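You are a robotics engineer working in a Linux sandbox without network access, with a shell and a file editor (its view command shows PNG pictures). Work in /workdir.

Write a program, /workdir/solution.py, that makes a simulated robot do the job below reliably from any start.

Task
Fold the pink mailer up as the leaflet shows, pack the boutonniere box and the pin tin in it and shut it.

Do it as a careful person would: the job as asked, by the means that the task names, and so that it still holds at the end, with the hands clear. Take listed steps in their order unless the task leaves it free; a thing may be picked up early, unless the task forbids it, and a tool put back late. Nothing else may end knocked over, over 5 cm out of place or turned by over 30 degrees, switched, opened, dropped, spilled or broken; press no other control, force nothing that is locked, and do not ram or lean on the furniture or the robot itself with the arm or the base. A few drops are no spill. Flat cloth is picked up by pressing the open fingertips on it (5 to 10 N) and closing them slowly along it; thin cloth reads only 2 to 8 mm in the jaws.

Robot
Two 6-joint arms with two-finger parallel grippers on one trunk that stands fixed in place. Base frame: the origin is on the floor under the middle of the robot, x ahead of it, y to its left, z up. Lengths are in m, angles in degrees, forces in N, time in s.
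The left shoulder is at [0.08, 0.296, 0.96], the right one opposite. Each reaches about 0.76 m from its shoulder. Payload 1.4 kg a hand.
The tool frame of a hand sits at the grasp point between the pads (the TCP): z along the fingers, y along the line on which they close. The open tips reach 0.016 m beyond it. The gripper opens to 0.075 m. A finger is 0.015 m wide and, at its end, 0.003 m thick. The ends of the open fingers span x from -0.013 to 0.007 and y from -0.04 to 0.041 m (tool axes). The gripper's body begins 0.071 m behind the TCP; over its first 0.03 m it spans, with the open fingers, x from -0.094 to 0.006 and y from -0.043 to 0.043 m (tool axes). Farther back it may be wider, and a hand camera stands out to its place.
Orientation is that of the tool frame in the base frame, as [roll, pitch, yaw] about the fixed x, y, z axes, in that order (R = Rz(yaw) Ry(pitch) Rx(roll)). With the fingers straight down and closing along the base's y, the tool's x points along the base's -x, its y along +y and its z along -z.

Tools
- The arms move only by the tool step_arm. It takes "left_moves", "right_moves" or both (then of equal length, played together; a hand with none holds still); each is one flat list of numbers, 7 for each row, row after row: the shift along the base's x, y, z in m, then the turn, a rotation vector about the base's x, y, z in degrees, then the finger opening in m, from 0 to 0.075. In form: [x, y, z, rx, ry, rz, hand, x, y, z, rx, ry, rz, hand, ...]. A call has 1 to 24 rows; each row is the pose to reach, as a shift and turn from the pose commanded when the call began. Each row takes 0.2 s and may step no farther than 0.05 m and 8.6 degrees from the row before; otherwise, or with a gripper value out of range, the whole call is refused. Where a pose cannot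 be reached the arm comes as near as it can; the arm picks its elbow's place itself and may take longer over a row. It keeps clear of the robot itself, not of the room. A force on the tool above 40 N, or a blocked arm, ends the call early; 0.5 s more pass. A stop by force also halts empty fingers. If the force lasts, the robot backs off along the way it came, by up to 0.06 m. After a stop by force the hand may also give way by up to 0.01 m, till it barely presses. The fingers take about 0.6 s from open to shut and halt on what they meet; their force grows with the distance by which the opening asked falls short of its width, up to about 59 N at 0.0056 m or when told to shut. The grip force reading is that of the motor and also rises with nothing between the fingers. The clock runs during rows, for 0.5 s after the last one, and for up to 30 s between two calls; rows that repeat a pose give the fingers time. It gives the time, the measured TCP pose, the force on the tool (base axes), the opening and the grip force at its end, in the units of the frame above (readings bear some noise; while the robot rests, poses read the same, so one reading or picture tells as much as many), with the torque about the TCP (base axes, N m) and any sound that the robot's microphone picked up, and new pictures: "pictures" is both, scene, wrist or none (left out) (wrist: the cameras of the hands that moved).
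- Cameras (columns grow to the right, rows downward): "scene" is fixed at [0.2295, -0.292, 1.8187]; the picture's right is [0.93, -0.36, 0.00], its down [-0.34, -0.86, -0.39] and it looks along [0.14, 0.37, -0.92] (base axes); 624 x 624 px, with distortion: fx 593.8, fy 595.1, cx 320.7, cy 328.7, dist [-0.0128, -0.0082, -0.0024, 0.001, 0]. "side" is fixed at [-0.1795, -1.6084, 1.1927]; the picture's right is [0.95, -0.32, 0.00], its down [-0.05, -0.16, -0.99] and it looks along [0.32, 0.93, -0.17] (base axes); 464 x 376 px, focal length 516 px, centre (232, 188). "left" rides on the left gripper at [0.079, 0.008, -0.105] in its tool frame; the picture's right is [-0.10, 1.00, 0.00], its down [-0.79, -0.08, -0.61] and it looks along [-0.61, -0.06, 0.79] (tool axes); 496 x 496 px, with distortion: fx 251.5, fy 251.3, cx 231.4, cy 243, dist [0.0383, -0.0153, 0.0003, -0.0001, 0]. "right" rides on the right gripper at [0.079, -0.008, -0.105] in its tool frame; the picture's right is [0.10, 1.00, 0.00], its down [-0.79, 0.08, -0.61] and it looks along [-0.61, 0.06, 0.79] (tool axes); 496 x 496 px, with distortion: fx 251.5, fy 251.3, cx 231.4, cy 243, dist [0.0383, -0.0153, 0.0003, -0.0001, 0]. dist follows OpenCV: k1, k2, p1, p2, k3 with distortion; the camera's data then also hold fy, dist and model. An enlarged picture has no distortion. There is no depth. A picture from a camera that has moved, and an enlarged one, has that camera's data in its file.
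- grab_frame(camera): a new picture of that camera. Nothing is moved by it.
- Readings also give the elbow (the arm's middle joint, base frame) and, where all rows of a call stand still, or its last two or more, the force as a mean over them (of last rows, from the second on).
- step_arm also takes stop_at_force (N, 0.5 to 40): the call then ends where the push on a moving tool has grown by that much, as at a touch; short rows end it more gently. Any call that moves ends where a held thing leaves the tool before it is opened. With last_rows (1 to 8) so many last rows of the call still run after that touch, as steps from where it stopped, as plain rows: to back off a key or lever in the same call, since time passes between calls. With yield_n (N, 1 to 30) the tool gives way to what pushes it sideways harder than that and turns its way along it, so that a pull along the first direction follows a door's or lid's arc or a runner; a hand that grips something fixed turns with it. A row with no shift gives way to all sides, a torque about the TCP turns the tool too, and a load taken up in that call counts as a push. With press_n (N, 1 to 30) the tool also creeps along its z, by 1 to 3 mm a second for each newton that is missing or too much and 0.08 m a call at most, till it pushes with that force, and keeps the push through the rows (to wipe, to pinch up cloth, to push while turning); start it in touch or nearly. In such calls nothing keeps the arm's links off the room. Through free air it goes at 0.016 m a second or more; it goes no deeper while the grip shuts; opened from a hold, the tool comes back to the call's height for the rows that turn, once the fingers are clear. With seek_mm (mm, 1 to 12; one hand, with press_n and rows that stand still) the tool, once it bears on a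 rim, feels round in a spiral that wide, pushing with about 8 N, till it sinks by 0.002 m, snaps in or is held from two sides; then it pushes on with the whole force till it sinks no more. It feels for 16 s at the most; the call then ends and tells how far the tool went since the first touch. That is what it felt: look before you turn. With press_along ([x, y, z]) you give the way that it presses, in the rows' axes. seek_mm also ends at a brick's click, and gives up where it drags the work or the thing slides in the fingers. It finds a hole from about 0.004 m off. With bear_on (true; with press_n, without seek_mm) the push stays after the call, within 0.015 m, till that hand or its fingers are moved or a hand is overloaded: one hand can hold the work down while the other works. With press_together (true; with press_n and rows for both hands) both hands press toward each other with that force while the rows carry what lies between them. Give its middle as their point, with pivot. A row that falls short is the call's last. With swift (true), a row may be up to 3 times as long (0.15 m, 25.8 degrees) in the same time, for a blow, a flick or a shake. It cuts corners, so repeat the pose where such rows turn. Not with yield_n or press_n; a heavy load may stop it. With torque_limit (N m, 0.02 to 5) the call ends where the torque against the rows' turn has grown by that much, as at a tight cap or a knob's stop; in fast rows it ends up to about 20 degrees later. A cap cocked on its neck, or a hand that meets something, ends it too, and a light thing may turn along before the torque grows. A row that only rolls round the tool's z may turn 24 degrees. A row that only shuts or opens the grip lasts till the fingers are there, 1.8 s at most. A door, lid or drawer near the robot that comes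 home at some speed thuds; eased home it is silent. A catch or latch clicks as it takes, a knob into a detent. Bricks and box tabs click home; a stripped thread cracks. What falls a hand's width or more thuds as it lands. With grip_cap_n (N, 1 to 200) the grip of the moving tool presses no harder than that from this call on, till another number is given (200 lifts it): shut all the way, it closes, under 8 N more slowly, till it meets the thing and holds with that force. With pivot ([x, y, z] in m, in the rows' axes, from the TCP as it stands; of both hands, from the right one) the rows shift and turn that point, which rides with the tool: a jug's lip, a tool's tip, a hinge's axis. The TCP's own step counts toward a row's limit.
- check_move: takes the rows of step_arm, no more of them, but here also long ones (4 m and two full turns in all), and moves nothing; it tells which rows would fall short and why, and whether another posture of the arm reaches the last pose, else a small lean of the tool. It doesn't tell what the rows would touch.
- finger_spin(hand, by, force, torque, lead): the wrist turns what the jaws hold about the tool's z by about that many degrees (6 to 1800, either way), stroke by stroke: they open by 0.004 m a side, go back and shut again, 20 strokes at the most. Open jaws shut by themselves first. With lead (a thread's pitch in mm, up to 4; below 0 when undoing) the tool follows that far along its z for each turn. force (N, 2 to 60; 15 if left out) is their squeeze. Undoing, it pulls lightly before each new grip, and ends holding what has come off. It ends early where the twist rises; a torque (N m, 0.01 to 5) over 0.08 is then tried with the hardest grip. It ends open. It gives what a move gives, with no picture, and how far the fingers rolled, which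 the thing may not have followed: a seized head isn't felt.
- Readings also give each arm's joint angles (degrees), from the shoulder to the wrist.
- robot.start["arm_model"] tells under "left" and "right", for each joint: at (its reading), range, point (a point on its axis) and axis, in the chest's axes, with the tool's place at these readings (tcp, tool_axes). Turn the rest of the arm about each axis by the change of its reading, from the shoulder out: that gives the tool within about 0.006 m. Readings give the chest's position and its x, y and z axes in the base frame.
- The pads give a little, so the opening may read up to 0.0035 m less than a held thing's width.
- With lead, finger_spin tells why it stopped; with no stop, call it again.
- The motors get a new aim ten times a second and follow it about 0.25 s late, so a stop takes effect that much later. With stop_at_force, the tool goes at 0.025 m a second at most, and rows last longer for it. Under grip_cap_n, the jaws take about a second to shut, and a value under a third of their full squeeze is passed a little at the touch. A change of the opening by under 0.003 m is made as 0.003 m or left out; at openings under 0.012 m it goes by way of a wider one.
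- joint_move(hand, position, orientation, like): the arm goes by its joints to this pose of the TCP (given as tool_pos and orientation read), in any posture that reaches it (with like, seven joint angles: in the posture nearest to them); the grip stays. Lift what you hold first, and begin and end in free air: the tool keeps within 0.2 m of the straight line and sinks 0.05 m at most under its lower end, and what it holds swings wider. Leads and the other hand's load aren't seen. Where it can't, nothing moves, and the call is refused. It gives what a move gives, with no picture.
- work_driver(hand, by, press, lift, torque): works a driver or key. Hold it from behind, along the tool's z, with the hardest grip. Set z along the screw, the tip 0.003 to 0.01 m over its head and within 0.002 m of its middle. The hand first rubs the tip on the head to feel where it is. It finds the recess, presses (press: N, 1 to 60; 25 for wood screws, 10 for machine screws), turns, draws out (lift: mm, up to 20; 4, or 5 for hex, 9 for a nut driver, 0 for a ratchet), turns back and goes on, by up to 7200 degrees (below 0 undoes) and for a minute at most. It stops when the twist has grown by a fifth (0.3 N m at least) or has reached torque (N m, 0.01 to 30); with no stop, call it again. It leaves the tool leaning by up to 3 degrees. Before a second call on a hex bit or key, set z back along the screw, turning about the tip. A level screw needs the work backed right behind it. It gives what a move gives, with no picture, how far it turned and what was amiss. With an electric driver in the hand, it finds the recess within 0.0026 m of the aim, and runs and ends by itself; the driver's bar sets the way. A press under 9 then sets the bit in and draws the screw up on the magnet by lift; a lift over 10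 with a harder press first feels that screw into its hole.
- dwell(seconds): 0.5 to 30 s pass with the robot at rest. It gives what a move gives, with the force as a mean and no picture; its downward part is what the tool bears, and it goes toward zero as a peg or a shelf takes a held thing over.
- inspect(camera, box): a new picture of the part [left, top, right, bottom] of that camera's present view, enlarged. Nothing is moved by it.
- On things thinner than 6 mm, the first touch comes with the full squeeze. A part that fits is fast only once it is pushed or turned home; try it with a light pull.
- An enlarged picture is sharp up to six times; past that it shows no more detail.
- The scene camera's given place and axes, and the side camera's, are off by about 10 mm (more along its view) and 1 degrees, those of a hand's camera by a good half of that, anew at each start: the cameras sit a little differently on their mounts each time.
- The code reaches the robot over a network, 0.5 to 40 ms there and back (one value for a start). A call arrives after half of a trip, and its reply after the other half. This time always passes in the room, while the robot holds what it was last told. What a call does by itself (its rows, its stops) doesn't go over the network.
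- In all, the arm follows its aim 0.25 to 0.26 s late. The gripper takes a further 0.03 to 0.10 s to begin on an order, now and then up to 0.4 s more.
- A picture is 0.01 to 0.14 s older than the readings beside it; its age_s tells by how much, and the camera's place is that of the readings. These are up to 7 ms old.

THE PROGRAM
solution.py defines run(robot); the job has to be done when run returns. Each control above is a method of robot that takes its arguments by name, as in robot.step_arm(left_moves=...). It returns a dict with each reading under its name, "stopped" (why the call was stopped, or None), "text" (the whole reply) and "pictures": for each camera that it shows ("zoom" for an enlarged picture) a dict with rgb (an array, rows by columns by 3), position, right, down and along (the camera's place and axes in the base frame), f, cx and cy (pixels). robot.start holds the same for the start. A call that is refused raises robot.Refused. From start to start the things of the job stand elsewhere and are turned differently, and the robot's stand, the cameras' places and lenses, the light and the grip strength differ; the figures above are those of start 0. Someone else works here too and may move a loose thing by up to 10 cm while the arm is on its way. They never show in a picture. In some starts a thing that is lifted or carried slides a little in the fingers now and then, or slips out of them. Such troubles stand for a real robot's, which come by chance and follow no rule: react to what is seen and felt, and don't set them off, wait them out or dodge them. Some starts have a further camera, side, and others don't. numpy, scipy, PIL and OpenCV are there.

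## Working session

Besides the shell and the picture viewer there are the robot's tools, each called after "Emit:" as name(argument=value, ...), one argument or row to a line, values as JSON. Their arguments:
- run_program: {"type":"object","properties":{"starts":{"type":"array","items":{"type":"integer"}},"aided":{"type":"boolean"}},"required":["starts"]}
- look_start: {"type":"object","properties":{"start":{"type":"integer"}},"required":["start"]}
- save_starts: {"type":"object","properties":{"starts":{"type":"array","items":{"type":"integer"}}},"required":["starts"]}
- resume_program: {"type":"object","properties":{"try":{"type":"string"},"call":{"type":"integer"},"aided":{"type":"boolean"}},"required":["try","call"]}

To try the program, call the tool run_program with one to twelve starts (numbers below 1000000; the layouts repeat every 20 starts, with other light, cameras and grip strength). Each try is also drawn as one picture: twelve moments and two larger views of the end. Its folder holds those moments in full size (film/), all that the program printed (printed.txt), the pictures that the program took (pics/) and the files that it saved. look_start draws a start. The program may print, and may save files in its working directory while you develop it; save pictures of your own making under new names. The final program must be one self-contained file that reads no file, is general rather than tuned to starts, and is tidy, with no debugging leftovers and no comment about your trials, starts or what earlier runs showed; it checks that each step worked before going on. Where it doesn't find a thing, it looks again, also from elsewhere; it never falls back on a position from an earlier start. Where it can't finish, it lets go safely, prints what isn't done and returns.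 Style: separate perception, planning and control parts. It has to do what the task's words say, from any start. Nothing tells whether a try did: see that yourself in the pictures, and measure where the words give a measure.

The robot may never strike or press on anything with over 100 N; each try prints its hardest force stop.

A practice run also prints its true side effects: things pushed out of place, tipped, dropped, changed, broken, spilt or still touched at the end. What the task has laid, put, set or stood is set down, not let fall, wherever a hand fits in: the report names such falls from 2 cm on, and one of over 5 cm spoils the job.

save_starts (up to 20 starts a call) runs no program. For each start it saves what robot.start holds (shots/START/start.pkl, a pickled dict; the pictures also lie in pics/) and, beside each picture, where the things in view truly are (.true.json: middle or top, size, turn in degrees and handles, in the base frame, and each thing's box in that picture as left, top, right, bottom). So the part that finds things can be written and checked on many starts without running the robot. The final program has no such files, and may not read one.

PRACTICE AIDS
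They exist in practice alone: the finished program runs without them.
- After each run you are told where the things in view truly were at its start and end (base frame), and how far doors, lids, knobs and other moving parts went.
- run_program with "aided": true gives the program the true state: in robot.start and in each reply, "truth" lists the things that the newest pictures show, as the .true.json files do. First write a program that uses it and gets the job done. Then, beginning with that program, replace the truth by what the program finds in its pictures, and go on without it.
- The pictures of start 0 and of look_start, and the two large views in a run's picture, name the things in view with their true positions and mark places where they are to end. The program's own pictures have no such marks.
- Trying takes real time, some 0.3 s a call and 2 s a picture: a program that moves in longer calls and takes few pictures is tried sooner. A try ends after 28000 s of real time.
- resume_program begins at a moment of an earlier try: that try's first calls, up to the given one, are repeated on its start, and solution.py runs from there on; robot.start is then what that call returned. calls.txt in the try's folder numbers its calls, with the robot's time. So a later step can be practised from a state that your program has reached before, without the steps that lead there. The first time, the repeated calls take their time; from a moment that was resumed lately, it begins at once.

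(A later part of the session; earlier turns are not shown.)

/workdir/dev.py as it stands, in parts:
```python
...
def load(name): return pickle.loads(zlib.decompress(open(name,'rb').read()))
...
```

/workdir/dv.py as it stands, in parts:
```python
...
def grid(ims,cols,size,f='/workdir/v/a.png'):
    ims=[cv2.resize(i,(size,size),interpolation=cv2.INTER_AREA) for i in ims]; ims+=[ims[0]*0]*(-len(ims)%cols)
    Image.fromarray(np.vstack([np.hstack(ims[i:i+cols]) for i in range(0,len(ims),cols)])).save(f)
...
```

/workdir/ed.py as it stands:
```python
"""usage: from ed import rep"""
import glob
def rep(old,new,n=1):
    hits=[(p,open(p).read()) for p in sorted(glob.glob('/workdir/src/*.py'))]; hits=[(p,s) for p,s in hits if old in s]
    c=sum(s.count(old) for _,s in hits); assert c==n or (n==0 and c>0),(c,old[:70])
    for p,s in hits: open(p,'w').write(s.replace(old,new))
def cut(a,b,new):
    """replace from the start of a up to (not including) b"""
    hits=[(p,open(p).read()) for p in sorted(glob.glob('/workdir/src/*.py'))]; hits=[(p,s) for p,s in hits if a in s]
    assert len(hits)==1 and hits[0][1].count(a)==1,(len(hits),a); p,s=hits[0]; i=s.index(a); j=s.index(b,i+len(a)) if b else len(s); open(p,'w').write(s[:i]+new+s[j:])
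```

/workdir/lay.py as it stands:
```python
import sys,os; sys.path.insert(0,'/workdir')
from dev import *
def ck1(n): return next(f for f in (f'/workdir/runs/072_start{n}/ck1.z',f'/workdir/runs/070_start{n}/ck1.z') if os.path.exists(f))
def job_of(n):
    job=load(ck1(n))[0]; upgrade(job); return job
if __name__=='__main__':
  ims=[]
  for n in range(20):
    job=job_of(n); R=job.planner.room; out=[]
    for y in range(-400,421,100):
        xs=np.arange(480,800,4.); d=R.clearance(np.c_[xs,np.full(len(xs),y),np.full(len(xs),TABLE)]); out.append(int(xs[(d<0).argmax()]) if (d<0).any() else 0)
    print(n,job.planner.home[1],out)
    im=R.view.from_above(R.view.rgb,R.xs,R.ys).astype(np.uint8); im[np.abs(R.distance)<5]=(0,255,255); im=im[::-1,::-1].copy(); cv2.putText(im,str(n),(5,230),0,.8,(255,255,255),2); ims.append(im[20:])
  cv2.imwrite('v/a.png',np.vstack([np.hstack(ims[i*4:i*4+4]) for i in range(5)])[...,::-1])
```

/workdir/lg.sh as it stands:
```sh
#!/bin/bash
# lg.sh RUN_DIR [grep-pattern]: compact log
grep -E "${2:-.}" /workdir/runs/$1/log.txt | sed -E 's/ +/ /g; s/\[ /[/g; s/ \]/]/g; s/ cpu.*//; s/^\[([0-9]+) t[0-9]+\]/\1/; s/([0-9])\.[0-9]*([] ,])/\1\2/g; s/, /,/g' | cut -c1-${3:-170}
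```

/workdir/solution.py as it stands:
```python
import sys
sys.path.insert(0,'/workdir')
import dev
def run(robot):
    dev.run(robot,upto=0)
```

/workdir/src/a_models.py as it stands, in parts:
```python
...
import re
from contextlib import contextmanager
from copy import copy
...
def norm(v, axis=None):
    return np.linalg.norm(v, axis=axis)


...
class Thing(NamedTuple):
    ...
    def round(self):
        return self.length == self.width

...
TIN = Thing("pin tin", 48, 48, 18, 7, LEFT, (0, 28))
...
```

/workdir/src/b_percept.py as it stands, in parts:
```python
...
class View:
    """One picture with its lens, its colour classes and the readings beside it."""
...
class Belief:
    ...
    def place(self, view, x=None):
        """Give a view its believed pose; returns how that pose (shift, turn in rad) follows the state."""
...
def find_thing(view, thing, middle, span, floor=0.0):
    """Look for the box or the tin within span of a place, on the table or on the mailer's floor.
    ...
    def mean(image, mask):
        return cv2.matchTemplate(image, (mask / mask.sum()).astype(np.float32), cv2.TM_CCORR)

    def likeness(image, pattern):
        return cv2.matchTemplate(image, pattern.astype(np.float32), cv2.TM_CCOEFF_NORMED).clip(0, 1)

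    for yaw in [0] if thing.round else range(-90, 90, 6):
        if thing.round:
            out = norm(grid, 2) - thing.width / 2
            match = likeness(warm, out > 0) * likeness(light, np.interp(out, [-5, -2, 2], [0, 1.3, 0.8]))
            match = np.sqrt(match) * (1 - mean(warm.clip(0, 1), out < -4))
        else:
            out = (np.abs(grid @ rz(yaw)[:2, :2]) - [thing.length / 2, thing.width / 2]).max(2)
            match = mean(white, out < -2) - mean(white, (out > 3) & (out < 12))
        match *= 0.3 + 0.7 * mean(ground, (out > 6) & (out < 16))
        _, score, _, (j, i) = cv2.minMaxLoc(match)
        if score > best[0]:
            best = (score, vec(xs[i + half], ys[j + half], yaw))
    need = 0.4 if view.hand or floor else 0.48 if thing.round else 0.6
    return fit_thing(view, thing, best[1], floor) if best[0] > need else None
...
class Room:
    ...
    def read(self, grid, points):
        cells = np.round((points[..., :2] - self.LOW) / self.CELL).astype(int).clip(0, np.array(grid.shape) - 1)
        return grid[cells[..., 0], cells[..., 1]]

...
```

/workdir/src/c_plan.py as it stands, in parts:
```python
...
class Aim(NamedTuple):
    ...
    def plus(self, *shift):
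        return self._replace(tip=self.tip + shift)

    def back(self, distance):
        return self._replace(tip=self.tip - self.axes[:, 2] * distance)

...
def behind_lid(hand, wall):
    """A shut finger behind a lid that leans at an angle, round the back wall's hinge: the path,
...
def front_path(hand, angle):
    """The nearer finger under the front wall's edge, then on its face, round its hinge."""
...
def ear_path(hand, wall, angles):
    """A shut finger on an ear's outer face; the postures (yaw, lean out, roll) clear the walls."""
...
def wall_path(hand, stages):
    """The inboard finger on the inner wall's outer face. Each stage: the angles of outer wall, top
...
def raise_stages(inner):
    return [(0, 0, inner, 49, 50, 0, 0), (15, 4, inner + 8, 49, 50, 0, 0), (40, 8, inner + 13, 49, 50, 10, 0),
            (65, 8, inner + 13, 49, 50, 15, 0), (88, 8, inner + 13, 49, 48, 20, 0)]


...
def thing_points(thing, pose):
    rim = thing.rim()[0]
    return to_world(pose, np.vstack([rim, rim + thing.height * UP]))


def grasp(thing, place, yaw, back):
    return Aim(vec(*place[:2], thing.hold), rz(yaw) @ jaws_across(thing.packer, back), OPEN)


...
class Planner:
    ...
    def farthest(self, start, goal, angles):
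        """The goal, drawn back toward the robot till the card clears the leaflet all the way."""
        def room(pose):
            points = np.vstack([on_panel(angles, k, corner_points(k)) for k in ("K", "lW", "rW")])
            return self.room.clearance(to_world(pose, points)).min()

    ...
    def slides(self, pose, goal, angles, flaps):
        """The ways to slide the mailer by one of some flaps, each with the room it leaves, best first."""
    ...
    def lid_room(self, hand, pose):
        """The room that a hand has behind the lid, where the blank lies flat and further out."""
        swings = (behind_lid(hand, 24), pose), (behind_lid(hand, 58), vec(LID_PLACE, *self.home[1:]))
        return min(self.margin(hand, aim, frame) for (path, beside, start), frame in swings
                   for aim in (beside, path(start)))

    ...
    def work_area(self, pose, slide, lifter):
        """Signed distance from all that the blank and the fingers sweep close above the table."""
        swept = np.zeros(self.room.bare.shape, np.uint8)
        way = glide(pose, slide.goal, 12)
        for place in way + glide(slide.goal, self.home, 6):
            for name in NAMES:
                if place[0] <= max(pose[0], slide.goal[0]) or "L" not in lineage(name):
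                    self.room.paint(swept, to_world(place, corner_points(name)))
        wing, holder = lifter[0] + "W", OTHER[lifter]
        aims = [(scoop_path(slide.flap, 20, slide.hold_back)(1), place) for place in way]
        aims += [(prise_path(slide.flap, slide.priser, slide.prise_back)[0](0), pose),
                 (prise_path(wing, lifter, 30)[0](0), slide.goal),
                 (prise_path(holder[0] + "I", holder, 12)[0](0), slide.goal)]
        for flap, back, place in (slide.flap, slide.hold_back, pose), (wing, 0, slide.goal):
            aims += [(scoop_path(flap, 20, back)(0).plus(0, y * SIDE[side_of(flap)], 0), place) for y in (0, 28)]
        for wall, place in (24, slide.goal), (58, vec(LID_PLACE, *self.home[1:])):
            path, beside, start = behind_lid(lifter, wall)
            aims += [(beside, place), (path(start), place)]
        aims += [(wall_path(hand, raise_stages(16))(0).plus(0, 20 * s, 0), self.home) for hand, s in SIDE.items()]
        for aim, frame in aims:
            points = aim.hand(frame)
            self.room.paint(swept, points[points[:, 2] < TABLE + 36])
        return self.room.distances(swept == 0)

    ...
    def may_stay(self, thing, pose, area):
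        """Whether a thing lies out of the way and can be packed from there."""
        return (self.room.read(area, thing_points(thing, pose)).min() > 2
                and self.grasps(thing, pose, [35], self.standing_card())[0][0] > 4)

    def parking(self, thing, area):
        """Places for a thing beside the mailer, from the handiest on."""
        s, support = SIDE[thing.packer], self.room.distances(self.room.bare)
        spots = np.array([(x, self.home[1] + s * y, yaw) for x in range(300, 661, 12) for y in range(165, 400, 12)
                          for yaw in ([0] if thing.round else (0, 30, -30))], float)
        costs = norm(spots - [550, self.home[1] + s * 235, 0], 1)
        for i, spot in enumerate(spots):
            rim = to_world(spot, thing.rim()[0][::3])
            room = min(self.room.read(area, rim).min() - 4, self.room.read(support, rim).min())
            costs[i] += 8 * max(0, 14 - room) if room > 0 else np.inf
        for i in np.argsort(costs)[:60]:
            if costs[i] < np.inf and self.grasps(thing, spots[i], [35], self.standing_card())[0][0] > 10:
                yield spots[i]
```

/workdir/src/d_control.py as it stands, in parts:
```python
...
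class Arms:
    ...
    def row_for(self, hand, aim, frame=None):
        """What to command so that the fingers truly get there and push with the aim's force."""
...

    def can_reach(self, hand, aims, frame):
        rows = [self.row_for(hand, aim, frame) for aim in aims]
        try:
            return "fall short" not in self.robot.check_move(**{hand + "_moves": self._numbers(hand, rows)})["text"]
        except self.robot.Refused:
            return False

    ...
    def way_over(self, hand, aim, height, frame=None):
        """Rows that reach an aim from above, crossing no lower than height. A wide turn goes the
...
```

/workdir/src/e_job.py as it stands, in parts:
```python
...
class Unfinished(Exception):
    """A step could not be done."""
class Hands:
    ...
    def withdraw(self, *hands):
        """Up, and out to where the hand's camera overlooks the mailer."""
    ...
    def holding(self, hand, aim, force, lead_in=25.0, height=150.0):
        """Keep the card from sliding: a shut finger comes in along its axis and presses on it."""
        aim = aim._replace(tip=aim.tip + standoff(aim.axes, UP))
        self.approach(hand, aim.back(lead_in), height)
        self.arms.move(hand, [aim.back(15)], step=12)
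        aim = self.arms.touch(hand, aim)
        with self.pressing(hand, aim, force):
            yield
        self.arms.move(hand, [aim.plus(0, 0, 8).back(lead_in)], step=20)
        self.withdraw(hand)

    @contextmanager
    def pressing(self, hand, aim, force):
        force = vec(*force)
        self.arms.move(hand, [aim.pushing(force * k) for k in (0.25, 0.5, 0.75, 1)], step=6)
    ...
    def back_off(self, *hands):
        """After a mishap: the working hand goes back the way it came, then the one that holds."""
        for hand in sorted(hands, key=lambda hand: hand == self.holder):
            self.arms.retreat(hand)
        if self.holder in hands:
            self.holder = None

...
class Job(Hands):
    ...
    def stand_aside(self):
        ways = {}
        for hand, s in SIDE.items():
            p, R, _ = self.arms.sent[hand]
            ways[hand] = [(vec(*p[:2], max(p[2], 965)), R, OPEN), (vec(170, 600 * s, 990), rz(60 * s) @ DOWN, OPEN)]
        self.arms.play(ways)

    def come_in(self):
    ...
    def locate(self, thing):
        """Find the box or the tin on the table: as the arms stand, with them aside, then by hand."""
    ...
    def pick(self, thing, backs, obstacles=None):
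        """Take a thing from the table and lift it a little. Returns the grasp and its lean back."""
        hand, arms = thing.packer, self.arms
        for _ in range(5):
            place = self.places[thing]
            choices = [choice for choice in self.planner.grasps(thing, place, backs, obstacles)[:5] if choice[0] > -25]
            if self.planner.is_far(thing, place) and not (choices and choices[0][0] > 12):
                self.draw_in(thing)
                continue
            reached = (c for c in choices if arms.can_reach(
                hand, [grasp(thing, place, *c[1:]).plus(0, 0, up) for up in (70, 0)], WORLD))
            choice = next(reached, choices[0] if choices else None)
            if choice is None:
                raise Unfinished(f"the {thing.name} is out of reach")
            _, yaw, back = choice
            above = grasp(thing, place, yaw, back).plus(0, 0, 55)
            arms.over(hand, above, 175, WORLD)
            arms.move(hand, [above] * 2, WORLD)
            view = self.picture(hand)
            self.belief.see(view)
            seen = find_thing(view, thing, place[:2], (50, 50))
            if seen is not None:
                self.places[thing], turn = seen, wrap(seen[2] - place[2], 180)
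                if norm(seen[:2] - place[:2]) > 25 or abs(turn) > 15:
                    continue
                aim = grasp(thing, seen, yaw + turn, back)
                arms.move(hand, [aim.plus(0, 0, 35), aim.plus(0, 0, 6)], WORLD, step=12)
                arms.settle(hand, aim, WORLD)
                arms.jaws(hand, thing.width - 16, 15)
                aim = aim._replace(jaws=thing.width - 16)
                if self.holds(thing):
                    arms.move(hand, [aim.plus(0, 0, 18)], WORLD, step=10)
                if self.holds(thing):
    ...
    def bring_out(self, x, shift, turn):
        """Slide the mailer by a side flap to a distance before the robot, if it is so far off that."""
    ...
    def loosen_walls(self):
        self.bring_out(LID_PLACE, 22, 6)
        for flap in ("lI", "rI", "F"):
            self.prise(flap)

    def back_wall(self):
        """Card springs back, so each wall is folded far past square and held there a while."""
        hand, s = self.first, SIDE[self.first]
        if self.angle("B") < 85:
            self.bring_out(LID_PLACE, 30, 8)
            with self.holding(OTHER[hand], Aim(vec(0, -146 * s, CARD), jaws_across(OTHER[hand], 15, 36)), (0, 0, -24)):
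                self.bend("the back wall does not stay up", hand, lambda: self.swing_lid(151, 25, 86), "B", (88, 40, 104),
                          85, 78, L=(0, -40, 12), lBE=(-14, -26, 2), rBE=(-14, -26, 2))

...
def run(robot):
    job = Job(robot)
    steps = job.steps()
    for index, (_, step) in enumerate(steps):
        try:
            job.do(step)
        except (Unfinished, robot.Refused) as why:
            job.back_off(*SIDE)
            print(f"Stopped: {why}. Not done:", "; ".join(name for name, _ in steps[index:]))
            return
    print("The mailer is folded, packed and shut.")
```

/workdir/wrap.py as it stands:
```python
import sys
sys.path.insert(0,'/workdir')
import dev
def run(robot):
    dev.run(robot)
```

```bash
cd /workdir && grep -h "find .*pin" runs/070_start*/log.txt runs/06*/log.txt | grep -v "pin None " | sed -E 's/ +/ /g' | cut -c1-150 | head -40; ls runs/070_start5/pics | wc -l; ./lg.sh 070_start5 'find|check' | tail -22
```

```text
[41 t62] find position>park>pick pin left None true [521. 467. 99. 9.]
[48 t74] find position>park>pick pin left [524. 464.5 0. ] true [521. 467. 99. 9.]
[844 t1229] find pack>pick pin left [626.5 401. 0. ] true [ 621. 407. -133. 9.]
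[38 t62] find position>park>pick pin left [518.5 347. 0. ] true [529. 337. 54. 9.]
[42 t65] find position>park>pick pin left [521. 345.5 0. ] true [529. 337. 54. 9.]
[116 t170] find position>park>pick pin left [533. 190. 0.] true [543. 182. 54. 9.]
[34 t56] find position>park>pick pin left [571. 264.5 0. ] true [576. 253. -93. 9.]
[108 t158] find position>park>pick pin left [587.5 179. 0. ] true [591. 170. -93. 9.]
[806 t1178] find pack>pick pin left [555. 347.5 0. ] true [562. 340. -93. 9.]
[832 t1210] find pack>pick pin left None true [287. 394. 136. 9.]
[841 t1225] find pack>pick pin left None true [287. 394. 136. 9.]
[850 t1239] find pack>pick pin left None true [287. 394. 136. 9.]
[859 t1254] find pack>pick pin left None true [287. 394. 136. 9.]
[868 t1269] find pack>pick pin left None true [287. 394. 136. 9.]
[36 t56] find position>park>pick pin left [465.5 459.5 0. ] true [477. 454. 141. 9.]
[801 t1178] find pack>pick pin left [443. 361. 0.] true [453. 355. 142. 9.]
[40 t60] find position>park>pick pin left [495.5 313. 0. ] true [502. 304. -19. 9.]
[119 t165] find position>park>pick pin left [538.5 191. 0. ] true [544. 184. -19. 9.]
[38 t58] find position>park>pick pin left [469. 317. 0.] true [478. 308. 52. 9.]
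[38 t59] find position>park>pick pin left [468.5 317. 0. ] true [478. 308. 52. 9.]
[117 t174] find position>park>pick pin left [525.5 303.5 0. ] true [534. 294. 34. 9.]
[792 t1114] find pack>pick pin left [483. 358.5 0. ] true [489. 353. 49. 9.]
310
639 look first_side>side_wall>check_crease sr [93,84] [413 -7 -1] d[9 10 0] F=85 B=86 L=10 lFE=93 lBE=94(92) lI=16(19?) lW=27 rFE=92(88) rBE=90 rO=40 rT=44 rI=26(28)
641 look first_side>side_wall>check_crease sr [94,83] [413 -7 -1] d[9 10 0] F=85 B=86 L=10 lFE=93 lBE=94(92) lI=16(19?) lW=27 rFE=91(88) rBE=90 rO=39 rT=48(42) rI=22(28)
681 look first_side>side_wall>check_roll sr [94,70] [413 -7 -1] d[9 10 0] F=88 B=88 L=10 lFE=93 lBE=95(92) lI=16(19?) lW=27 rFE=91(90) rBE=90 rO=90 rT=80 rI=99
759 look second_side>side_wall>check_crease sl [94,85] [415 -6 -1] d[9 11 0] F=88 B=89 L=6 lFE=90 lBE=89(92?) lO=42(39) lT=39(45!) lI=30(25) lW=-4 rFE=90 rBE=90 rO=90 rT=
761 look second_side>side_wall>check_crease sl [94,87] [415 -6 -1] d[9 10 0] F=88 B=89 L=6 lFE=90 lBE=89(92?) lO=40 lT=50(45) lI=20(25) lW=-4 rFE=90 rBE=90 rO=90 rT=80 rI
800 look second_side>side_wall>check_roll sl [81,63] [416 -4 -0] d[9 11 0] F=88 B=89 L=8 lFE=90 lBE=89(92?) lO=90 lT=80(45?!) lI=99 lW=-3 rFE=90 rBE=90 rO=90 rT=80 rI=99
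808 find pack>pick bou right [551 -221 0] true [540 -234 -1 12]
827 check left hand would fall short: row 1,2 (row 1: joint 6 at its end (1 is at the shoulder); short by 0 m and 146 degrees; another posture of the arm
832 find pack>pick pin left None true [287 394 136 9]
835 find pack>pick>locate pin None [291 401 0] true [287 394 136 9]
836 check left hand would fall short: row 1,2 (row 1: joint 6 at its end (1 is at the shoulder); short by 0 m and 147 degrees; another posture of the arm
841 find pack>pick pin left None true [287 394 136 9]
844 find pack>pick>locate pin None [291 401 0] true [287 394 136 9]
845 check left hand would fall short: row 1,2 (row 1: joint 6 at its end (1 is at the shoulder); short by 0 m and 147 degrees; another posture of the arm
850 find pack>pick pin left None true [287 394 136 9]
853 find pack>pick>locate pin None [291 401 0] true [287 394 136 9]
854 check left hand would fall short: row 1,2 (row 1: joint 6 at its end (1 is at the shoulder); short by 0 m and 147 degrees; another posture of the arm
859 find pack>pick pin left None true [287 394 136 9]
862 find pack>pick>locate pin None [291 401 0] true [287 394 136 9]
863 check left hand would fall short: row 1,2 (row 1: joint 6 at its end (1 is at the shoulder); short by 0 m and 147 degrees; another posture of the arm 
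868 find pack>pick pin left None true [287 394 136 9]
871 find pack>pick>locate pin None [291 401 0] true [287 394 136 9]
```

```bash
cd /workdir && (seq 0 19 | xargs -P 2 -I{} sh -c 'OMP_NUM_THREADS=1 python3 mock.py 5 {} > mk/{}.txt 2>&1'); for n in $(seq 0 19); do cat mk/$n.txt | grep -v '^  t \|blockcard:([-]\?[0-2],' | sed -E 's/ +/ /g; s/np.float64//g; s/\. / /g; s/\.\]/]/g' | cut -c1-220; done
```

```text
# 0 [391.1 155.6 -24.4] [425 -10 0] [ 567 -149 23.5] [281.5 381.5 0 ]
 drag ('rI', 'left', 0, -8) [368 -10 0]
 left [368 -10 0] [ 552 -223 0] [281.5 381.5 0 ] cpu8
 drag ('rI', 'right', 38, 8) [425 -10 0]
# 1 [409.3 29.7 37.6] [425 -10 0] [ 644.5 -191 79.5] [505 418.5 0 ]
 draw boutonniere box
 drag ('lW', 'left', 38, 16) [368 -10 0]
 left [368 -10 0] [ 552 -235 0] [505 418.5 0 ] cpu8
 drag ('rI', 'right', 38, 8) [425 -10 0]
# 2 [301.5 36.4 -6.1] [425 -10 0] [ 465 -176.5 -47.5] [446.5 321 0 ]
 drag ('lI', 'left', 0, 0) [313 -10 0]
 right [313 -10 0] [ 660 -223 0] [540 215 0] cpu9
 2 lift_lid>lift rjt:(3, (195, -154, 66), 'j3=85')
 2 lift_lid>lift>withdraw rjt:(2, (196, -155, 81), 'j3=86')
 drag ('lI', 'left', 10, 0) [368 -10 0]
 drag ('rI', 'right', 38, 8) [425 -10 0]
# 3 [355.2 -18.4 -4.5] [425 -10 0] [ 468.5 -237.5 -47.5] [483 356.5 0 ]
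 left [355.2 -18.4 -4.5] [ 552 -247 0] [483 356.5 0 ] cpu2
 3 loosen_walls>prise>act rboard:(-2, (-108, -54, -5), '')
 drag ('rI', 'right', 30, 0) [425 -10 0]
# 4 [300.1 81.5 -3.6] [425 -10 0] [ 395.5 -152.5 61.5] [573 260.5 0 ]
 drag ('lW', 'left', 20, 8) [358 -10 0]
 left [358 -10 0] [ 552 -235 0] [576 323 0] cpu8
 4 back_wall>holding>approach rroom:(-8, (-6, -160, 25), '')
 4 back_wall>holding rroom:(-12, (-3, -153, 23), '')
 4 back_wall>holding>pressing rroom:(-14, (-13, -174, -19), '')
 4 back_wall>holding>withdraw rroom:(4, (-7, -160, 68), '')
 drag ('lI', 'left', 38, 0) [425 -10 0]
# 5 [308.6 100.8 -3.6] [425 -9 0] [ 505 -109 -40] [290.5 400 0 ]
 drag ('rW', 'left', 20, 8) [323 -9 0]
 right [323 -9 0] [ 660 -234 0] [290.5 400 0 ] cpu7
 drag ('lI', 'left', 10, 0) [368 -9 0]
 drag ('rI', 'right', 38, 8) [425 -9 0]
# 6 [432.6 142.3 34 ] [425 -10 0] [ 511.5 -127.5 -9 ] [468 457 0]
 drag ('lW', 'left', 30, 0) [323 -10 0]
 drag ('lW', 'left', 30, 8) [368 -10 0]
 left [368 -10 0] [ 552 -235 0] [444 359 0] cpu12
 1 position>prise>act lpin:(-3, (151, 125, -18), '')
 1 position>drag>scoop lroom:(-3, (187, 138, 20), '')
 drag ('rI', 'right', 38, 8) [425 -10 0]
# 7 [304.4 97.4 -24.7] [425 31 0] [ 376 -141 47] [533.5 378.5 0 ]
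 drag ('lI', 'left', 10, 8) [328 31 0]
 left [328 31 0] [ 552 -182 0] [533.5 378.5 0 ] cpu7
 drag ('lI', 'left', 10, 0) [368 31 0]
 drag ('lI', 'left', 10, 8) [425 31 0]
# 8 [295.9 -72.1 -1.8] [425 -10 0] [ 451 -287.5 -89.5] [496.5 311 0 ]
 drag ('lW', 'left', 38, 8) [303 -10 0]
 left [303 -10 0] [ 552 -247 0] [552 323 0] cpu8
 drag ('rI', 'right', 10, -8) [368 -10 0]
 4 back_wall>swing_lid lroom:(4, (139, 110, 26), '')
 drag ('rI', 'right', 38, 8) [425 -10 0]
# 9 [298.6 94.4 -4.4] [425 -10 0] [ 428 -176.5 14 ] [280.5 373.5 0 ]
 drag ('lW', 'left', 10, 8) [358 -10 0]
 left [358 -10 0] [ 552 -235 0] [280.5 373.5 0 ] cpu6
 3 loosen_walls>prise>act rboard:(4, (-111, -56, -5), '')
 drag ('lI', 'left', 38, 0) [425 -10 0]
# 10 [327.7 56.4 -26 ] [425 -10 0] [ 252 -267.5 -86 ] [505.5 297.5 0 ]
 drag ('rW', 'right', 38, 8) [368 -10 0]
 right [368 -10 0] [ 252 -267.5 -86 ] [552 227 0] cpu8
 drag ('rI', 'right', 38, 8) [425 -10 0]
# 11 [300.7 17.6 -14.6] [425 -10 0] [ 449 -263 -62] [537 268.5 0 ]
 drag ('lW', 'left', 30, 16) [363 -10 0]
 left [363 -10 0] [ 552 -247 0] [648 251 0] cpu9
 3 prise>act>approach lroom:(4, (11, 209, 163), '')
 3 loosen_walls>prise>withdraw lroom:(4, (11, 209, 174), '')
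 drag ('rI', 'right', 38, 8) [425 -10 0]
# 12 [420.1 144.1 -25.5] [425 -10 0] [ 510 -147 10] [456.5 408 0 ]
 drag ('rI', 'left', 10, -8) [368 -10 0]
 left [368 -10 0] [ 552 -235 0] [648 251 0] cpu12
 1 position>park>pick lroom:(-4, (-81, 254, 7), '')
 1 position>park lroom:(-4, (-81, 254, 29), '')
 drag ('rI', 'right', 38, 8) [425 -10 0]
# 13 [395.7 -69.5 27.4] [425 -10 0] [ 494.5 -329.5 12.5] [584.5 399.5 0 ]
 drag ('lW', 'right', 38, 8) [368 -10 0]
 left [368 -10 0] [ 588 -271 30] [584.5 399.5 0 ] cpu7
 drag ('rI', 'right', 38, -8) [425 -10 0]
# 14 [447.4 184.3 -1.6] [425 23 0] [ 587.5 -102.5 -6 ] [628 398.5 0 ]
 drag ('rI', 'left', 10, 8) [368 23 0]
 left [368 23 0] [ 552 -190 0] [628 398.5 0 ] cpu9
 drag ('rI', 'right', 38, 8) [425 23 0]
# 15 [261.9 7.1 11.9] [425 -10 0] [ 509 -208.5 -54 ] [416 287 0]
 drag ('lW', 'left', 20, 8) [308 -10 0]
 left [308 -10 0] [ 552 -247 0] [552 323 0] cpu8
 drag ('rI', 'right', 10, -8) [368 -10 0]
 drag ('lI', 'left', 10, 8) [425 -10 0]
# 16 [324.4 29.9 8.6] [425 -10 0] [ 476 -271.5 32.5] [464.5 324.5 0 ]
 drag ('rI', 'right', 10, 8) [333 -10 0]
 left [333 -10 0] [ 552 -247 0] [564 323 0] cpu9
 2 lift_lid>lift>scoop lblockroom:(4, (187, 115, 20), '')
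 drag ('rI', 'right', 20, 8) [368 -10 0]
 drag ('rI', 'right', 38, 8) [425 -10 0]
# 17 [239.4 9.6 12 ] [425 -10 0] [ 453 -163.5 -42 ] [466.5 314 0 ]
 drag ('lW', 'left', 10, 8) [288 -10 0]
 left [288 -10 0] [ 552 -247 0] [552 323 0] cpu9
 2 lift_lid>holding>approach rboard:(2, (-25, -24, 28), '')
 2 lift_lid>holding>pressing rboard:(-1, (-39, -33, -7), '')
 2 lift_lid>holding rboard:(3, (-25, -24, 36), '')
 drag ('rI', 'right', 0, -8) [368 -10 0]
 drag ('lI', 'left', 10, 8) [425 -10 0]
# 18 [276.2 26 -10.7] [425 -10 0] [ 484 -191.5 64 ] [252 355.5 0 ]
 drag ('lW', 'left', 20, 8) [303 -10 0]
 left [303 -10 0] [ 552 -247 0] [252 355.5 0 ] cpu7
 drag ('rI', 'right', 10, -8) [368 -10 0]
 drag ('lI', 'left', 10, 8) [425 -10 0]
# 19 [391 120 -32.5] [425 -10 0] [ 558.5 -194.5 -55.5] [376.5 326 0 ]
 drag ('rW', 'left', 30, 8) [368 -10 0]
 right [368 -10 0] [ 558.5 -194.5 -55.5] [376.5 326 0 ] cpu8
 1 position>drag rbou:(-3, (187, -113, 20), '')
 2 lift_lid>lift>scoop rbou:(-3, (187, -129, 20), '')
 2 lift_lid>lift rbou:(2, (187, -102, 23), '')
 2 lift_lid>swing_lid rbou:(0, (156, -74, 29), '')
 4 back_wall>swing_lid rbou:(0, (139, -74, 26), '')
 drag ('lI', 'left', 38, 8) [425 -10 0]
```

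```bash
cd /workdir && cat > p5.py <<'E'
from ed import *
rep('points[points[:, 2] < TABLE + 36]','points[points[:, 2] < TABLE + 42]')
rep('self.room.read(area, thing_points(thing, pose)).min() > 2','self.room.read(area, thing_points(thing, pose)).min() > 6')
rep('self.bring_out(LID_PLACE, 22, 6)','self.bring_out(LID_PLACE + 10, 16, 6)')
rep('(58, vec(LID_PLACE, *self.home[1:]))','(58, vec(LID_PLACE + 10, *self.home[1:]))')
rep('(behind_lid(hand, 58), vec(LID_PLACE, *self.home[1:]))','(behind_lid(hand, 58), vec(LID_PLACE + 10, *self.home[1:]))')
rep('self.bring_out(LID_PLACE, 30, 8)','self.bring_out(LID_PLACE + 10, 30, 8)')
E
python3 p5.py; ls runs/070_start5/pics | tail -30 | head -12; grep -n "grab_frame" runs/070_start5/calls.txt | tail -12 | cut -c1-120; ls runs/070_start6/pics | sed -n 1,40p | tr '\n' ' '; cat t_v.py
```

```text
855_zoom.json
855_zoom.png
856_zoom.json
856_zoom.png
864_right.json
864_right.png
874_zoom.json
874_zoom.png
883_zoom.json
883_zoom.png
889_left.json
889_left.png
688:688 1026.6 s grab_frame
808:808 1174.8 s grab_frame
832:832 1210.2 s grab_frame
835:835 1216.9 s grab_frame
841:841 1224.8 s grab_frame
844:844 1231.5 s grab_frame
850:850 1239.4 s grab_frame
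853:853 1246.2 s grab_frame
859:859 1254.1 s grab_frame
862:862 1260.8 s grab_frame
868:868 1268.7 s grab_frame
871:871 1275.4 s grab_frame
000_left.json 000_left.png 000_right.json 000_right.png 000_scene.json 000_scene.png 000_side.json 000_side.png 002_scene.json 002_scene.png 003_zoom.json 003_zoom.png 005_left.json 005_left.png 005_right.json 005_right.png 006_left.json 006_left.png 006_right.json 006_right.png 008_left.json 008_left.png 008_right.json 008_right.png 009_left.json 009_left.png 009_right.json 009_right.png 011_left.json 011_left.png 011_right.json 011_right.png 012_left.json 012_left.png 012_right.json 012_right.png 015_zoom.json 015_zoom.png 016_left.json 016_left.png import sys; sys.path.insert(0,'/workdir')
from dv import *
ims=[]
for a in sys.argv[2:]:
    r,n=a.split(':'); d,job,b,V=replay(r,int(n)); ims+=[v.rgb.astype(np.uint8) for v in V]
grid(ims,min(len(ims),int(sys.argv[1])),1300//min(len(ims),int(sys.argv[1])) if len(ims)>2 else 520)
```

```bash
cd /workdir && ls runs/070_start5/pics | grep -E "left.png" | tail -8 | tr '\n' ' '; echo; ls runs/070_start6/pics | grep left.png | head -14| tr '\n' ' '; grep -l "park>pick pin left None" runs/*/log.txt; sed -n 1,3p runs/070_start5/calls.txt; cat dv.py | head -40; python3 -c "
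import json;print(json.load(open('runs/070_start5/pics/889_left.json')))"
```

```text
494_left.png 519_left.png 548_left.png 889_left.png 898_left.png 907_left.png 916_left.png 925_left.png 
000_left.png 005_left.png 006_left.png 008_left.png 009_left.png 011_left.png 012_left.png 016_left.png 044_left.png 067_left.png 083_left.png 087_left.png 102_left.png 107_left.png runs/070_start12/log.txt
1 3.8 s step_arm
2 3.8 s grab_frame
3 4.2 s inspect
"""dev helpers"""
import sys,pickle,time,glob,json; sys.path.insert(0,'/workdir/src'); sys.path.insert(0,'/workdir')
from b_percept import *
from PIL import Image
np.set_printoptions(suppress=True,linewidth=170,precision=2)
def overlay(b,v,S=1.5):
    uv,n,band,J,sc=b._model(v,b.x); im=cv2.resize(v.rgb.astype(np.uint8),None,fx=S,fy=S,interpolation=cv2.INTER_CUBIC)
    if len(uv):
        off,ok=find_steps(v,uv,n,band,2.5+.6*sc); good=ok&(np.abs(off)<2.5*np.hypot(.35,.3*sc)); rob=sample(v.robot,uv+n*(band[:,None]+4))>.5
        for p,g,r in zip(uv,good,rob): cv2.circle(im,tuple(int(round(a)) for a in (p+.5)*S-.5),1,(0,255,0) if g else (0,128,255) if r else (255,255,0),-1)
    return im
def grid(ims,cols,size,f='/workdir/v/a.png'):
    ims=[cv2.resize(i,(size,size),interpolation=cv2.INTER_AREA) for i in ims]; ims+=[ims[0]*0]*(-len(ims)%cols)
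    Image.fromarray(np.vstack([np.hstack(ims[i:i+cols]) for i in range(0,len(ims),cols)])).save(f)
def replay(run,n,step=None):
    import dev
    d=pickle.load(open(f'/workdir/runs/{run}/looks/{n:04d}.pkl','rb')); job=dev.load(sorted(glob.glob(f'/workdir/runs/{run}/ck*.z'))[-1])[0]; b=job.belief
    b.x,b.P,b.seen_at,job.eyes.fixed=d['pre']; V=[]
    for k,c,r in d['shots']:
        r=dev.unpack(r); V.append(View(c,r['pictures'].get('zoom') or r['pictures'][c],d['reply']))
    return d,job,b,V
def truth_belief(b,d):
    t=b.clone(); t.x[:3]=d['pose']
    for k,a in d['A'].items(): t.x[3+HINGES.index(k)]=a
    return t
def relook(run,n,doubts=None):
    """run Eyes.look again on the stored pictures"""
    import dev,time
    d,job,b,V=replay(run,n); e=job.eyes; e.belief=b
    e.close=lambda c,p,r:next(v for v in V if (v.hand or 'scene')==c); e.whole=lambda c,r:[v for v in V if (v.hand or 'scene')==c][-1]
    t=time.process_time(); e.look(d['reply'],d['cameras'],d['shift'],d['doubts'] if doubts is None else doubts); t=time.process_time()-t
    dev.PX=type('P',(),dict(A=d['A'],T=d['seen'],pose=d['pose'])); print(n,[round(b.clone().see(v),2) for v in V],dev.report(b),f'{t:.1f}s'); return d,job,b,V
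{'position': [0.259, 0.2636, 0.8468], 'right': [-0.9743, 0.2244, 0.0174], 'down': [0.0925, 0.3291, 0.9397], 'along': [0.2052, 0.9172, -0.3414], 'f': 251.5, 'cx': 231.4, 'cy': 243.0, 'fy': 251.3, 'dist': [0.0383, -0.0153, 0.0003, -0.0001, 0], 'model': 'radial', 'age_s': 0.04}
```

```bash
cd /workdir && ls runs/070_start12/pics | grep left.png | sed -n 9,12p | tr '\n' ' '; python3 - <<'E'
from dv import *
fs=['runs/070_start5/pics/889_left.png','runs/070_start6/pics/044_left.png']+sorted(glob.glob('runs/070_start12/pics/0[45]*_left.png'))[:2]+sorted(glob.glob('runs/070_start4/pics/8*_left.png'))[-1:]+['runs/070_start4/pics/002_scene.png']
print(fs); grid([np.array(Image.open(f).convert('RGB')) for f in fs],3,430)
E
```

```text
050_left.png 059_left.png 121_left.png 125_left.png ['runs/070_start5/pics/889_left.png', 'runs/070_start6/pics/044_left.png', 'runs/070_start12/pics/050_left.png', 'runs/070_start12/pics/059_left.png', 'runs/070_start4/pics/863_left.png', 'runs/070_start4/pics/002_scene.png']
```

View /workdir/v/a.png

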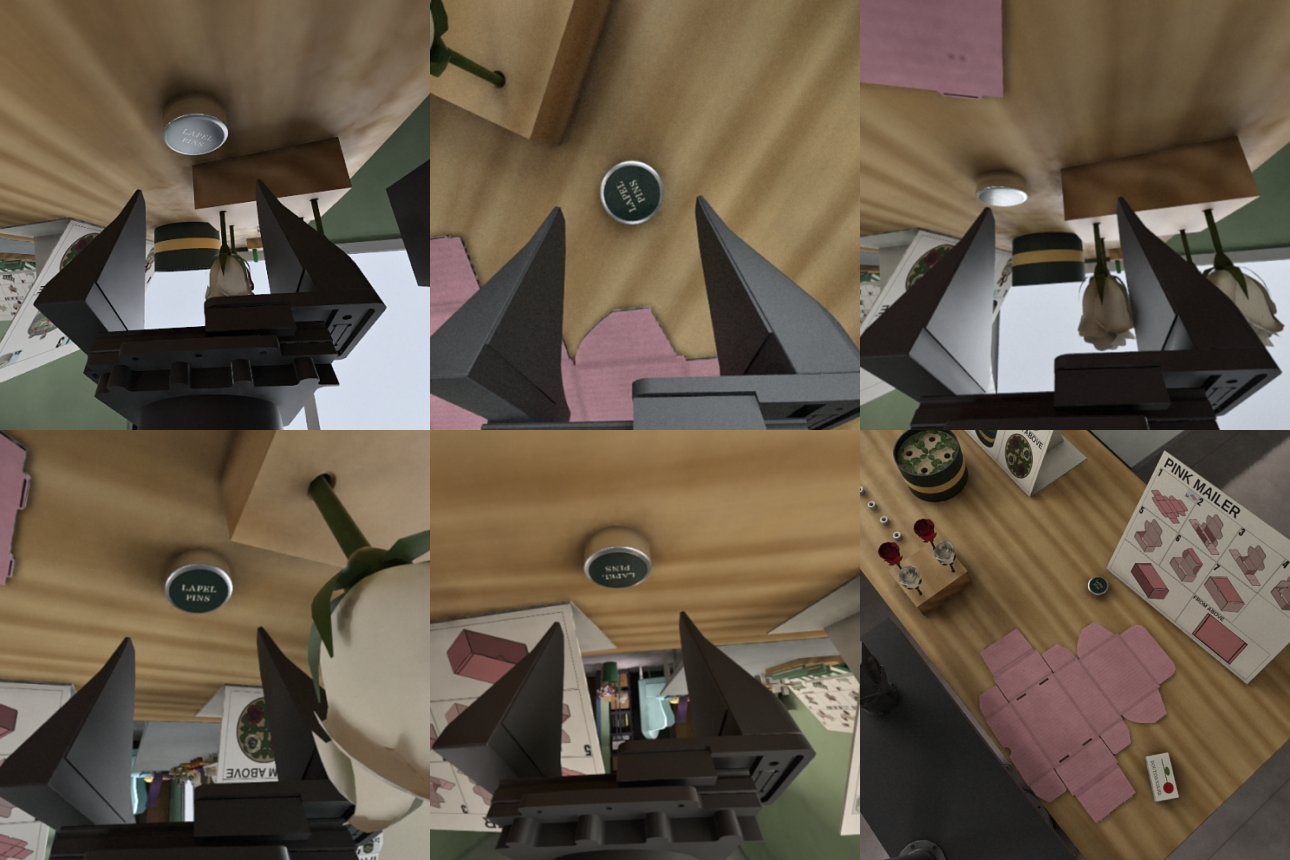

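```bash
cd /workdir && cat > p6.py <<'E'
from ed import *
rep('''            match = likeness(warm, out > 0) * likeness(light, np.interp(out, [-5, -2, 2], [0, 1.3, 0.8]))
            match = np.sqrt(match) * (1 - mean(warm.clip(0, 1), out < -4))
''','''            lid = likeness(light, np.interp(out, [-5, -2, 2], [0, 1.3, 0.8]))
            if view.hand:  # seen aslant, the dark lid may mirror the window
                lid = np.maximum(lid, likeness(warm, out > 0))
            match = np.sqrt(likeness(warm, out > 0) * lid) * (1 - mean(warm.clip(0, 1), out < -4))
''')
rep('''            reached = (c for c in choices if arms.can_reach(
                hand, [grasp(thing, place, *c[1:]).plus(0, 0, up) for up in (70, 0)], WORLD))
''','''            reached = (c for c in choices if arms.can_reach(hand, grasp(thing, place, *c[1:]), 175, WORLD))
''')
rep('''    def can_reach(self, hand, aims, frame):
        rows = [self.row_for(hand, aim, frame) for aim in aims]
''','''    def can_reach(self, hand, aim, height, frame):
        rows = self.way_over(hand, aim, height, frame)
''')
rep('''            seen = find_thing(view, thing, place[:2], (50, 50))
            if seen is not None:
''','''            seen = find_thing(view, thing, place[:2], (50, 50))
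            if seen is None and checked:
                seen = place
            if seen is not None:
''')
rep('''            self.withdraw(hand)
            self.locate(thing)
        raise Unfinished(f"the {thing.name} could not be picked up")
''','''            self.withdraw(hand)
            self.locate(thing)
            checked = norm(self.places[thing][:2] - place[:2]) < 8
        raise Unfinished(f"the {thing.name} could not be picked up")
''')
rep('''        """Take a thing from the table and lift it a little. Returns the grasp and its lean back."""
        hand, arms = thing.packer, self.arms
''','''        """Take a thing from the table and lift it a little. Returns the grasp and its lean back.
        Where the hand's camera cannot make it out, a second look from above has to do."""
        hand, arms, checked = thing.packer, self.arms, False
''')
E
python3 p6.py; cat > t_tin.py <<'E'
from dv import *
import b_percept as B
rep={'left_orientation':[0,0,0],'left_joint angles':[0]*7,'left_tool_pos':[0,0,0],'left_width':.075}
for f,c in [('runs/070_start5/pics/889_left',(287,394)),('runs/070_start6/pics/044_left',(477,454)),('runs/070_start12/pics/050_left',(462,402)),('runs/070_start12/pics/059_left',(462,402)),('runs/070_start4/pics/863_left',(562,340))]:
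    p=json.load(open(f+'.json')); p['rgb']=np.array(Image.open(f+'.png').convert('RGB')); v=View('left',p,rep)
    print(f,find_thing(v,TIN,c,(60,60)),c, 'elsewhere',find_thing(v,TIN,(c[0]+10,c[1]-110),(45,45)),find_thing(v,TIN,(c[0]+110,c[1]),(45,45)),find_thing(v,TIN,(c[0],c[1]+110),(45,45)))
E
python3 t_tin.py; ./lg.sh 070_start12 'find|check' | head
```

```text
runs/070_start5/pics/889_left [289. 381.   0.] (287, 394) elsewhere None None None
runs/070_start6/pics/044_left [475.  451.5   0. ] (477, 454) elsewhere None None None
runs/070_start12/pics/050_left None (462, 402) elsewhere None None None
runs/070_start12/pics/059_left None (462, 402) elsewhere None None None
runs/070_start4/pics/863_left [561.5 334.5   0. ] (562, 340) elsewhere None None None
0 ===== 0 find the mailer
11 find survey bou None [510 -147 10] true [515 -144 11 12]
11 find survey pin None [456 408 0] true [456 414 99 9]
18 find position>park>pick bou right [510 -148 10] true [515 -144 11 12]
36 check left hand would fall short: row 1,2 (row 1: joint 6 at its end (1 is at the shoulder); short by 0 m and 150 degrees; another posture of the arm
41 find position>park>pick pin left None true [521 467 99 9]
44 find park>pick>locate pin None [521 459 0] true [521 467 99 9]
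48 find position>park>pick pin left [524 464 0] true [521 467 99 9]
102 look find_again slr [91,99,95] [420 144 -25] d[-2 -5 -0]
153 find position bou None [549 -233 -0] true [557 -230 0 12]
```

```bash
cd /workdir && cat > p7.py <<'E'
from ed import *
rep('from contextlib import contextmanager','from contextlib import contextmanager, suppress')
rep('''            job.back_off(*SIDE)
            print(''','''            with suppress(robot.Refused):
                job.back_off(*SIDE)
            print(''')
E
python3 p7.py; for n in 3 19; do python3 mock.py 12 $n | sed -E 's/ +/ /g; s/np.float64//g; s/\. / /g; s/\.\]/]/g' | cut -c1-200 & done; wait; cp wrap.py solution.py
```

```text
# 3 [355.2 -18.4 -4.5] [425 -10 0] [ 468.5 -237.5 -47.5] [483 356.5 0 ]
 left [355.2 -18.4 -4.5] [ 552 -247 0] [483 356.5 0 ] cpu2
 drag ('rI', 'right', 20, 0) [378 -10 0]
 drag ('rI', 'right', 38, 8) [425 -10 0]
 5 front_wall>holding>pressing rblockcard:(1, (-20, -95, -28), 'rW')
 6 ear>act>withdraw lcard:(4, (16, 120, 148), 'lW')
 t 1053 calls 609 pics 112
# 19 [391 120 -32.5] [425 -10 0] [ 558.5 -194.5 -55.5] [376.5 326 0 ]
 drag ('rW', 'left', 30, 8) [368 -10 0]
 right [368 -10 0] [ 558.5 -194.5 -55.5] [376.5 326 0 ] cpu7
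 1 position>drag rbou:(-3, (187, -113, 20), '')
 2 lift_lid>lift>scoop rbou:(-3, (187, -129, 20), '')
 2 lift_lid>lift rbou:(2, (187, -102, 23), '')
 2 lift_lid>swing_lid rbou:(0, (156, -74, 29), '')
 4 back_wall>swing_lid rbou:(0, (139, -74, 26), '')
 drag ('lI', 'left', 38, 8) [425 -10 0]
 6 first_ears>ear>act rbou:(2, (81, -162, 21), '')
 6 ear>act>withdraw rcard:(4, (16, -120, 148), 'rW')
 9 pack>pick rcard:(-13, (133, -185, 102), 'L')
 9 pack rcard:(-13, (133, -225, 36), 'rW')
 t 1030 calls 596 pics 112
```

```bash
cd /workdir && cat > t_arr.py <<'E'
from lay import *
for n in map(int,sys.argv[1:]):
    job=job_of(n); P=job.planner; pose=job.belief.pose; angles=job.belief.angles
    goal=P.farthest(pose,vec(LID_PLACE,*P.home[1:]),{}); print('#',n,pose,goal,'right edge',P.room.right)
    for lifter in SIDE:
        lr=P.lid_room(lifter,goal)
        for room,sl in P.slides(pose,goal,angles,[lifter[0]+'W','lI','rI']):
            area=P.work_area(pose,sl,lifter)
            print(lifter,round(lr),sl[:4],round(room),{t.name[:3]:next(P.parking(t,area),None) for t,p in job.places.items() if not P.may_stay(t,p,area)})
E
python3 t_arr.py 19 2 5 10
```

```text
# 19 [391.  120.  -32.5] [368. -10.   0.] right edge -276.0
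left 48 ('rI', 'left', -10, 8) -27 {'bou': array([ 552., -235.,    0.])}
left 48 ('lI', 'left', 10, 16) -95 {'bou': array([ 552., -235.,    0.])}
left 48 ('lW', 'left', 30, 16) -99 {'bou': array([ 552., -235.,    0.])}
right 44 ('rW', 'left', 30, 8) 24 {'bou': None}
right 44 ('rI', 'left', -10, 8) -27 {'bou': None}
right 44 ('lI', 'left', 10, 16) -95 {'bou': None}
# 2 [301.5  36.4  -6.1] [313. -10.   0.] right edge -268.0
left -26 ('lI', 'left', 0, 0) 28 {'bou': array([ 552., -235.,    0.]), 'pin': array([504., 359.,   0.])}
left -26 ('lW', 'left', 20, 16) 20 {'bou': array([ 552., -235.,    0.]), 'pin': array([504., 359.,   0.])}
left -26 ('rI', 'right', -10, -8) 1 {'bou': array([ 552., -235.,    0.]), 'pin': array([504., 359.,   0.])}
right 46 ('lI', 'left', 0, 0) 28 {'bou': array([ 660., -223.,    0.]), 'pin': array([540., 215.,   0.])}
right 46 ('rW', 'right', 30, 8) 27 {'bou': array([ 660., -223.,    0.]), 'pin': array([540., 215.,   0.])}
right 46 ('rI', 'right', -10, -8) 1 {'bou': array([ 660., -223.,    0.]), 'pin': array([540., 215.,   0.])}
# 5 [308.6 100.8  -3.6] [323.  -9.   0.] right edge -264.0
left -30 ('rI', 'right', 0, -8) 12 {'bou': array([ 552., -222.,    0.])}
left -30 ('lW', 'left', 20, 16) 10 {'bou': array([ 552., -222.,    0.])}
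left -30 ('lI', 'left', 0, 8) 1 {'bou': array([ 552., -222.,    0.]), 'pin': array([504., 360.,   0.])}
right 47 ('rW', 'left', 20, 8) 26 {'bou': array([ 660., -234.,    0.])}
right 47 ('rI', 'right', 0, -8) 12 {'bou': array([ 660., -234.,    0.])}
right 47 ('lI', 'left', 0, 8) 1 {'bou': array([ 660., -234.,    0.]), 'pin': array([540., 252.,   0.])}
# 10 [327.7  56.4 -26. ] [368. -10.   0.] right edge -376.0
left 41 ('lW', 'left', 20, 16) -19 {'pin': array([552., 335.,   0.])}
left 41 ('lI', 'left', 10, 0) -25 {'pin': array([648., 275.,   0.])}
left 41 ('rI', 'right', -10, 0) -27 {'bou': array([ 552., -247.,    0.]), 'pin': array([552., 335.,   0.])}
right 45 ('rW', 'right', 38, 8) 26 {'pin': array([552., 227.,   0.])}
right 45 ('lI', 'left', 10, 0) -25 {'pin': array([552., 215.,   0.])}
right 45 ('rI', 'right', -10, 0) -27 {'bou': array([ 588., -355.,    0.]), 'pin': array([552., 227.,   0.])}
```

```bash
cd /workdir && cat > p8.py <<'E'
from ed import *
rep('for x in range(300, 661, 12) for y in range(165, 400, 12)','for x in range(240, 661, 12) for y in range(165, 400, 12)')
rep('else (0, 30, -30))], float)','else range(-60, 91, 30))], float)')
rep('''        aims += [(wall_path(hand, raise_stages(16))(0).plus(0, 20 * s, 0), self.home) for hand, s in SIDE.items()]
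''','''        for hand, s in SIDE.items():
            folding = [wall_path(hand, raise_stages(16))(0).plus(0, 20 * s, 0), front_path(hand, 18)(18).plus(-18, 0, 0),
                       ear_path(hand, "F", {"F": 80})(-20), ear_path(hand, "B", {"B": 90})(-20).plus(4, 45 * s, 0)]
            aims += [(aim, self.home) for aim in folding]
''')
E
python3 p8.py; time python3 t_arr.py 19 2 5 10 | cut -c1-130
```

```text
# 19 [391.  120.  -32.5] [368. -10.   0.] right edge -276.0
left 48 ('rI', 'left', -10, 8) -27 {'bou': array([ 588., -235.,    0.])}
left 48 ('lI', 'left', 10, 16) -95 {'bou': array([ 588., -235.,    0.])}
left 48 ('lW', 'left', 30, 16) -99 {'bou': array([ 588., -235.,    0.])}
right 44 ('rW', 'left', 30, 8) 24 {'bou': None}
right 44 ('rI', 'left', -10, 8) -27 {'bou': None}
right 44 ('lI', 'left', 10, 16) -95 {'bou': None}
# 2 [301.5  36.4  -6.1] [313. -10.   0.] right edge -268.0
left -26 ('lI', 'left', 0, 0) 28 {'bou': array([ 588., -235.,    0.]), 'pin': array([504., 359.,   0.])}
left -26 ('lW', 'left', 20, 16) 20 {'bou': array([ 588., -235.,    0.]), 'pin': array([504., 359.,   0.])}
left -26 ('rI', 'right', -10, -8) 1 {'bou': array([ 588., -235.,    0.]), 'pin': array([504., 359.,   0.])}
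right 46 ('lI', 'left', 0, 0) 28 {'bou': array([ 660., -223.,    0.]), 'pin': array([540., 239.,   0.])}
right 46 ('rW', 'right', 30, 8) 27 {'bou': array([ 660., -223.,    0.]), 'pin': array([540., 239.,   0.])}
right 46 ('rI', 'right', -10, -8) 1 {'bou': array([ 660., -223.,    0.]), 'pin': array([540., 239.,   0.])}
# 5 [308.6 100.8  -3.6] [323.  -9.   0.] right edge -264.0
left -30 ('rI', 'right', 0, -8) 12 {'bou': array([ 588., -222.,    0.])}
left -30 ('lW', 'left', 20, 16) 10 {'bou': array([ 588., -222.,    0.])}
left -30 ('lI', 'left', 0, 8) 1 {'bou': array([ 588., -222.,    0.]), 'pin': array([504., 360.,   0.])}
right 47 ('rW', 'left', 20, 8) 26 {'bou': array([ 660., -234.,    0.])}
right 47 ('rI', 'right', 0, -8) 12 {'bou': array([ 660., -234.,    0.])}
right 47 ('lI', 'left', 0, 8) 1 {'bou': array([ 660., -234.,    0.]), 'pin': array([540., 252.,   0.])}
# 10 [327.7  56.4 -26. ] [368. -10.   0.] right edge -376.0
left 41 ('lW', 'left', 20, 16) -19 {'pin': array([552., 335.,   0.])}
left 41 ('lI', 'left', 10, 0) -25 {'pin': array([648., 275.,   0.])}
left 41 ('rI', 'right', -10, 0) -27 {'bou': array([ 576., -259.,    0.]), 'pin': array([552., 335.,   0.])}
right 45 ('rW', 'right', 38, 8) 26 {'pin': array([564., 227.,   0.])}
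right 45 ('lI', 'left', 10, 0) -25 {'pin': array([564., 215.,   0.])}
right 45 ('rI', 'right', -10, 0) -27 {'bou': array([ 588., -355.,    0.]), 'pin': array([564., 227.,   0.])}
real	0m27.770s
user	0m27.049s
sys	0m0.317s
```

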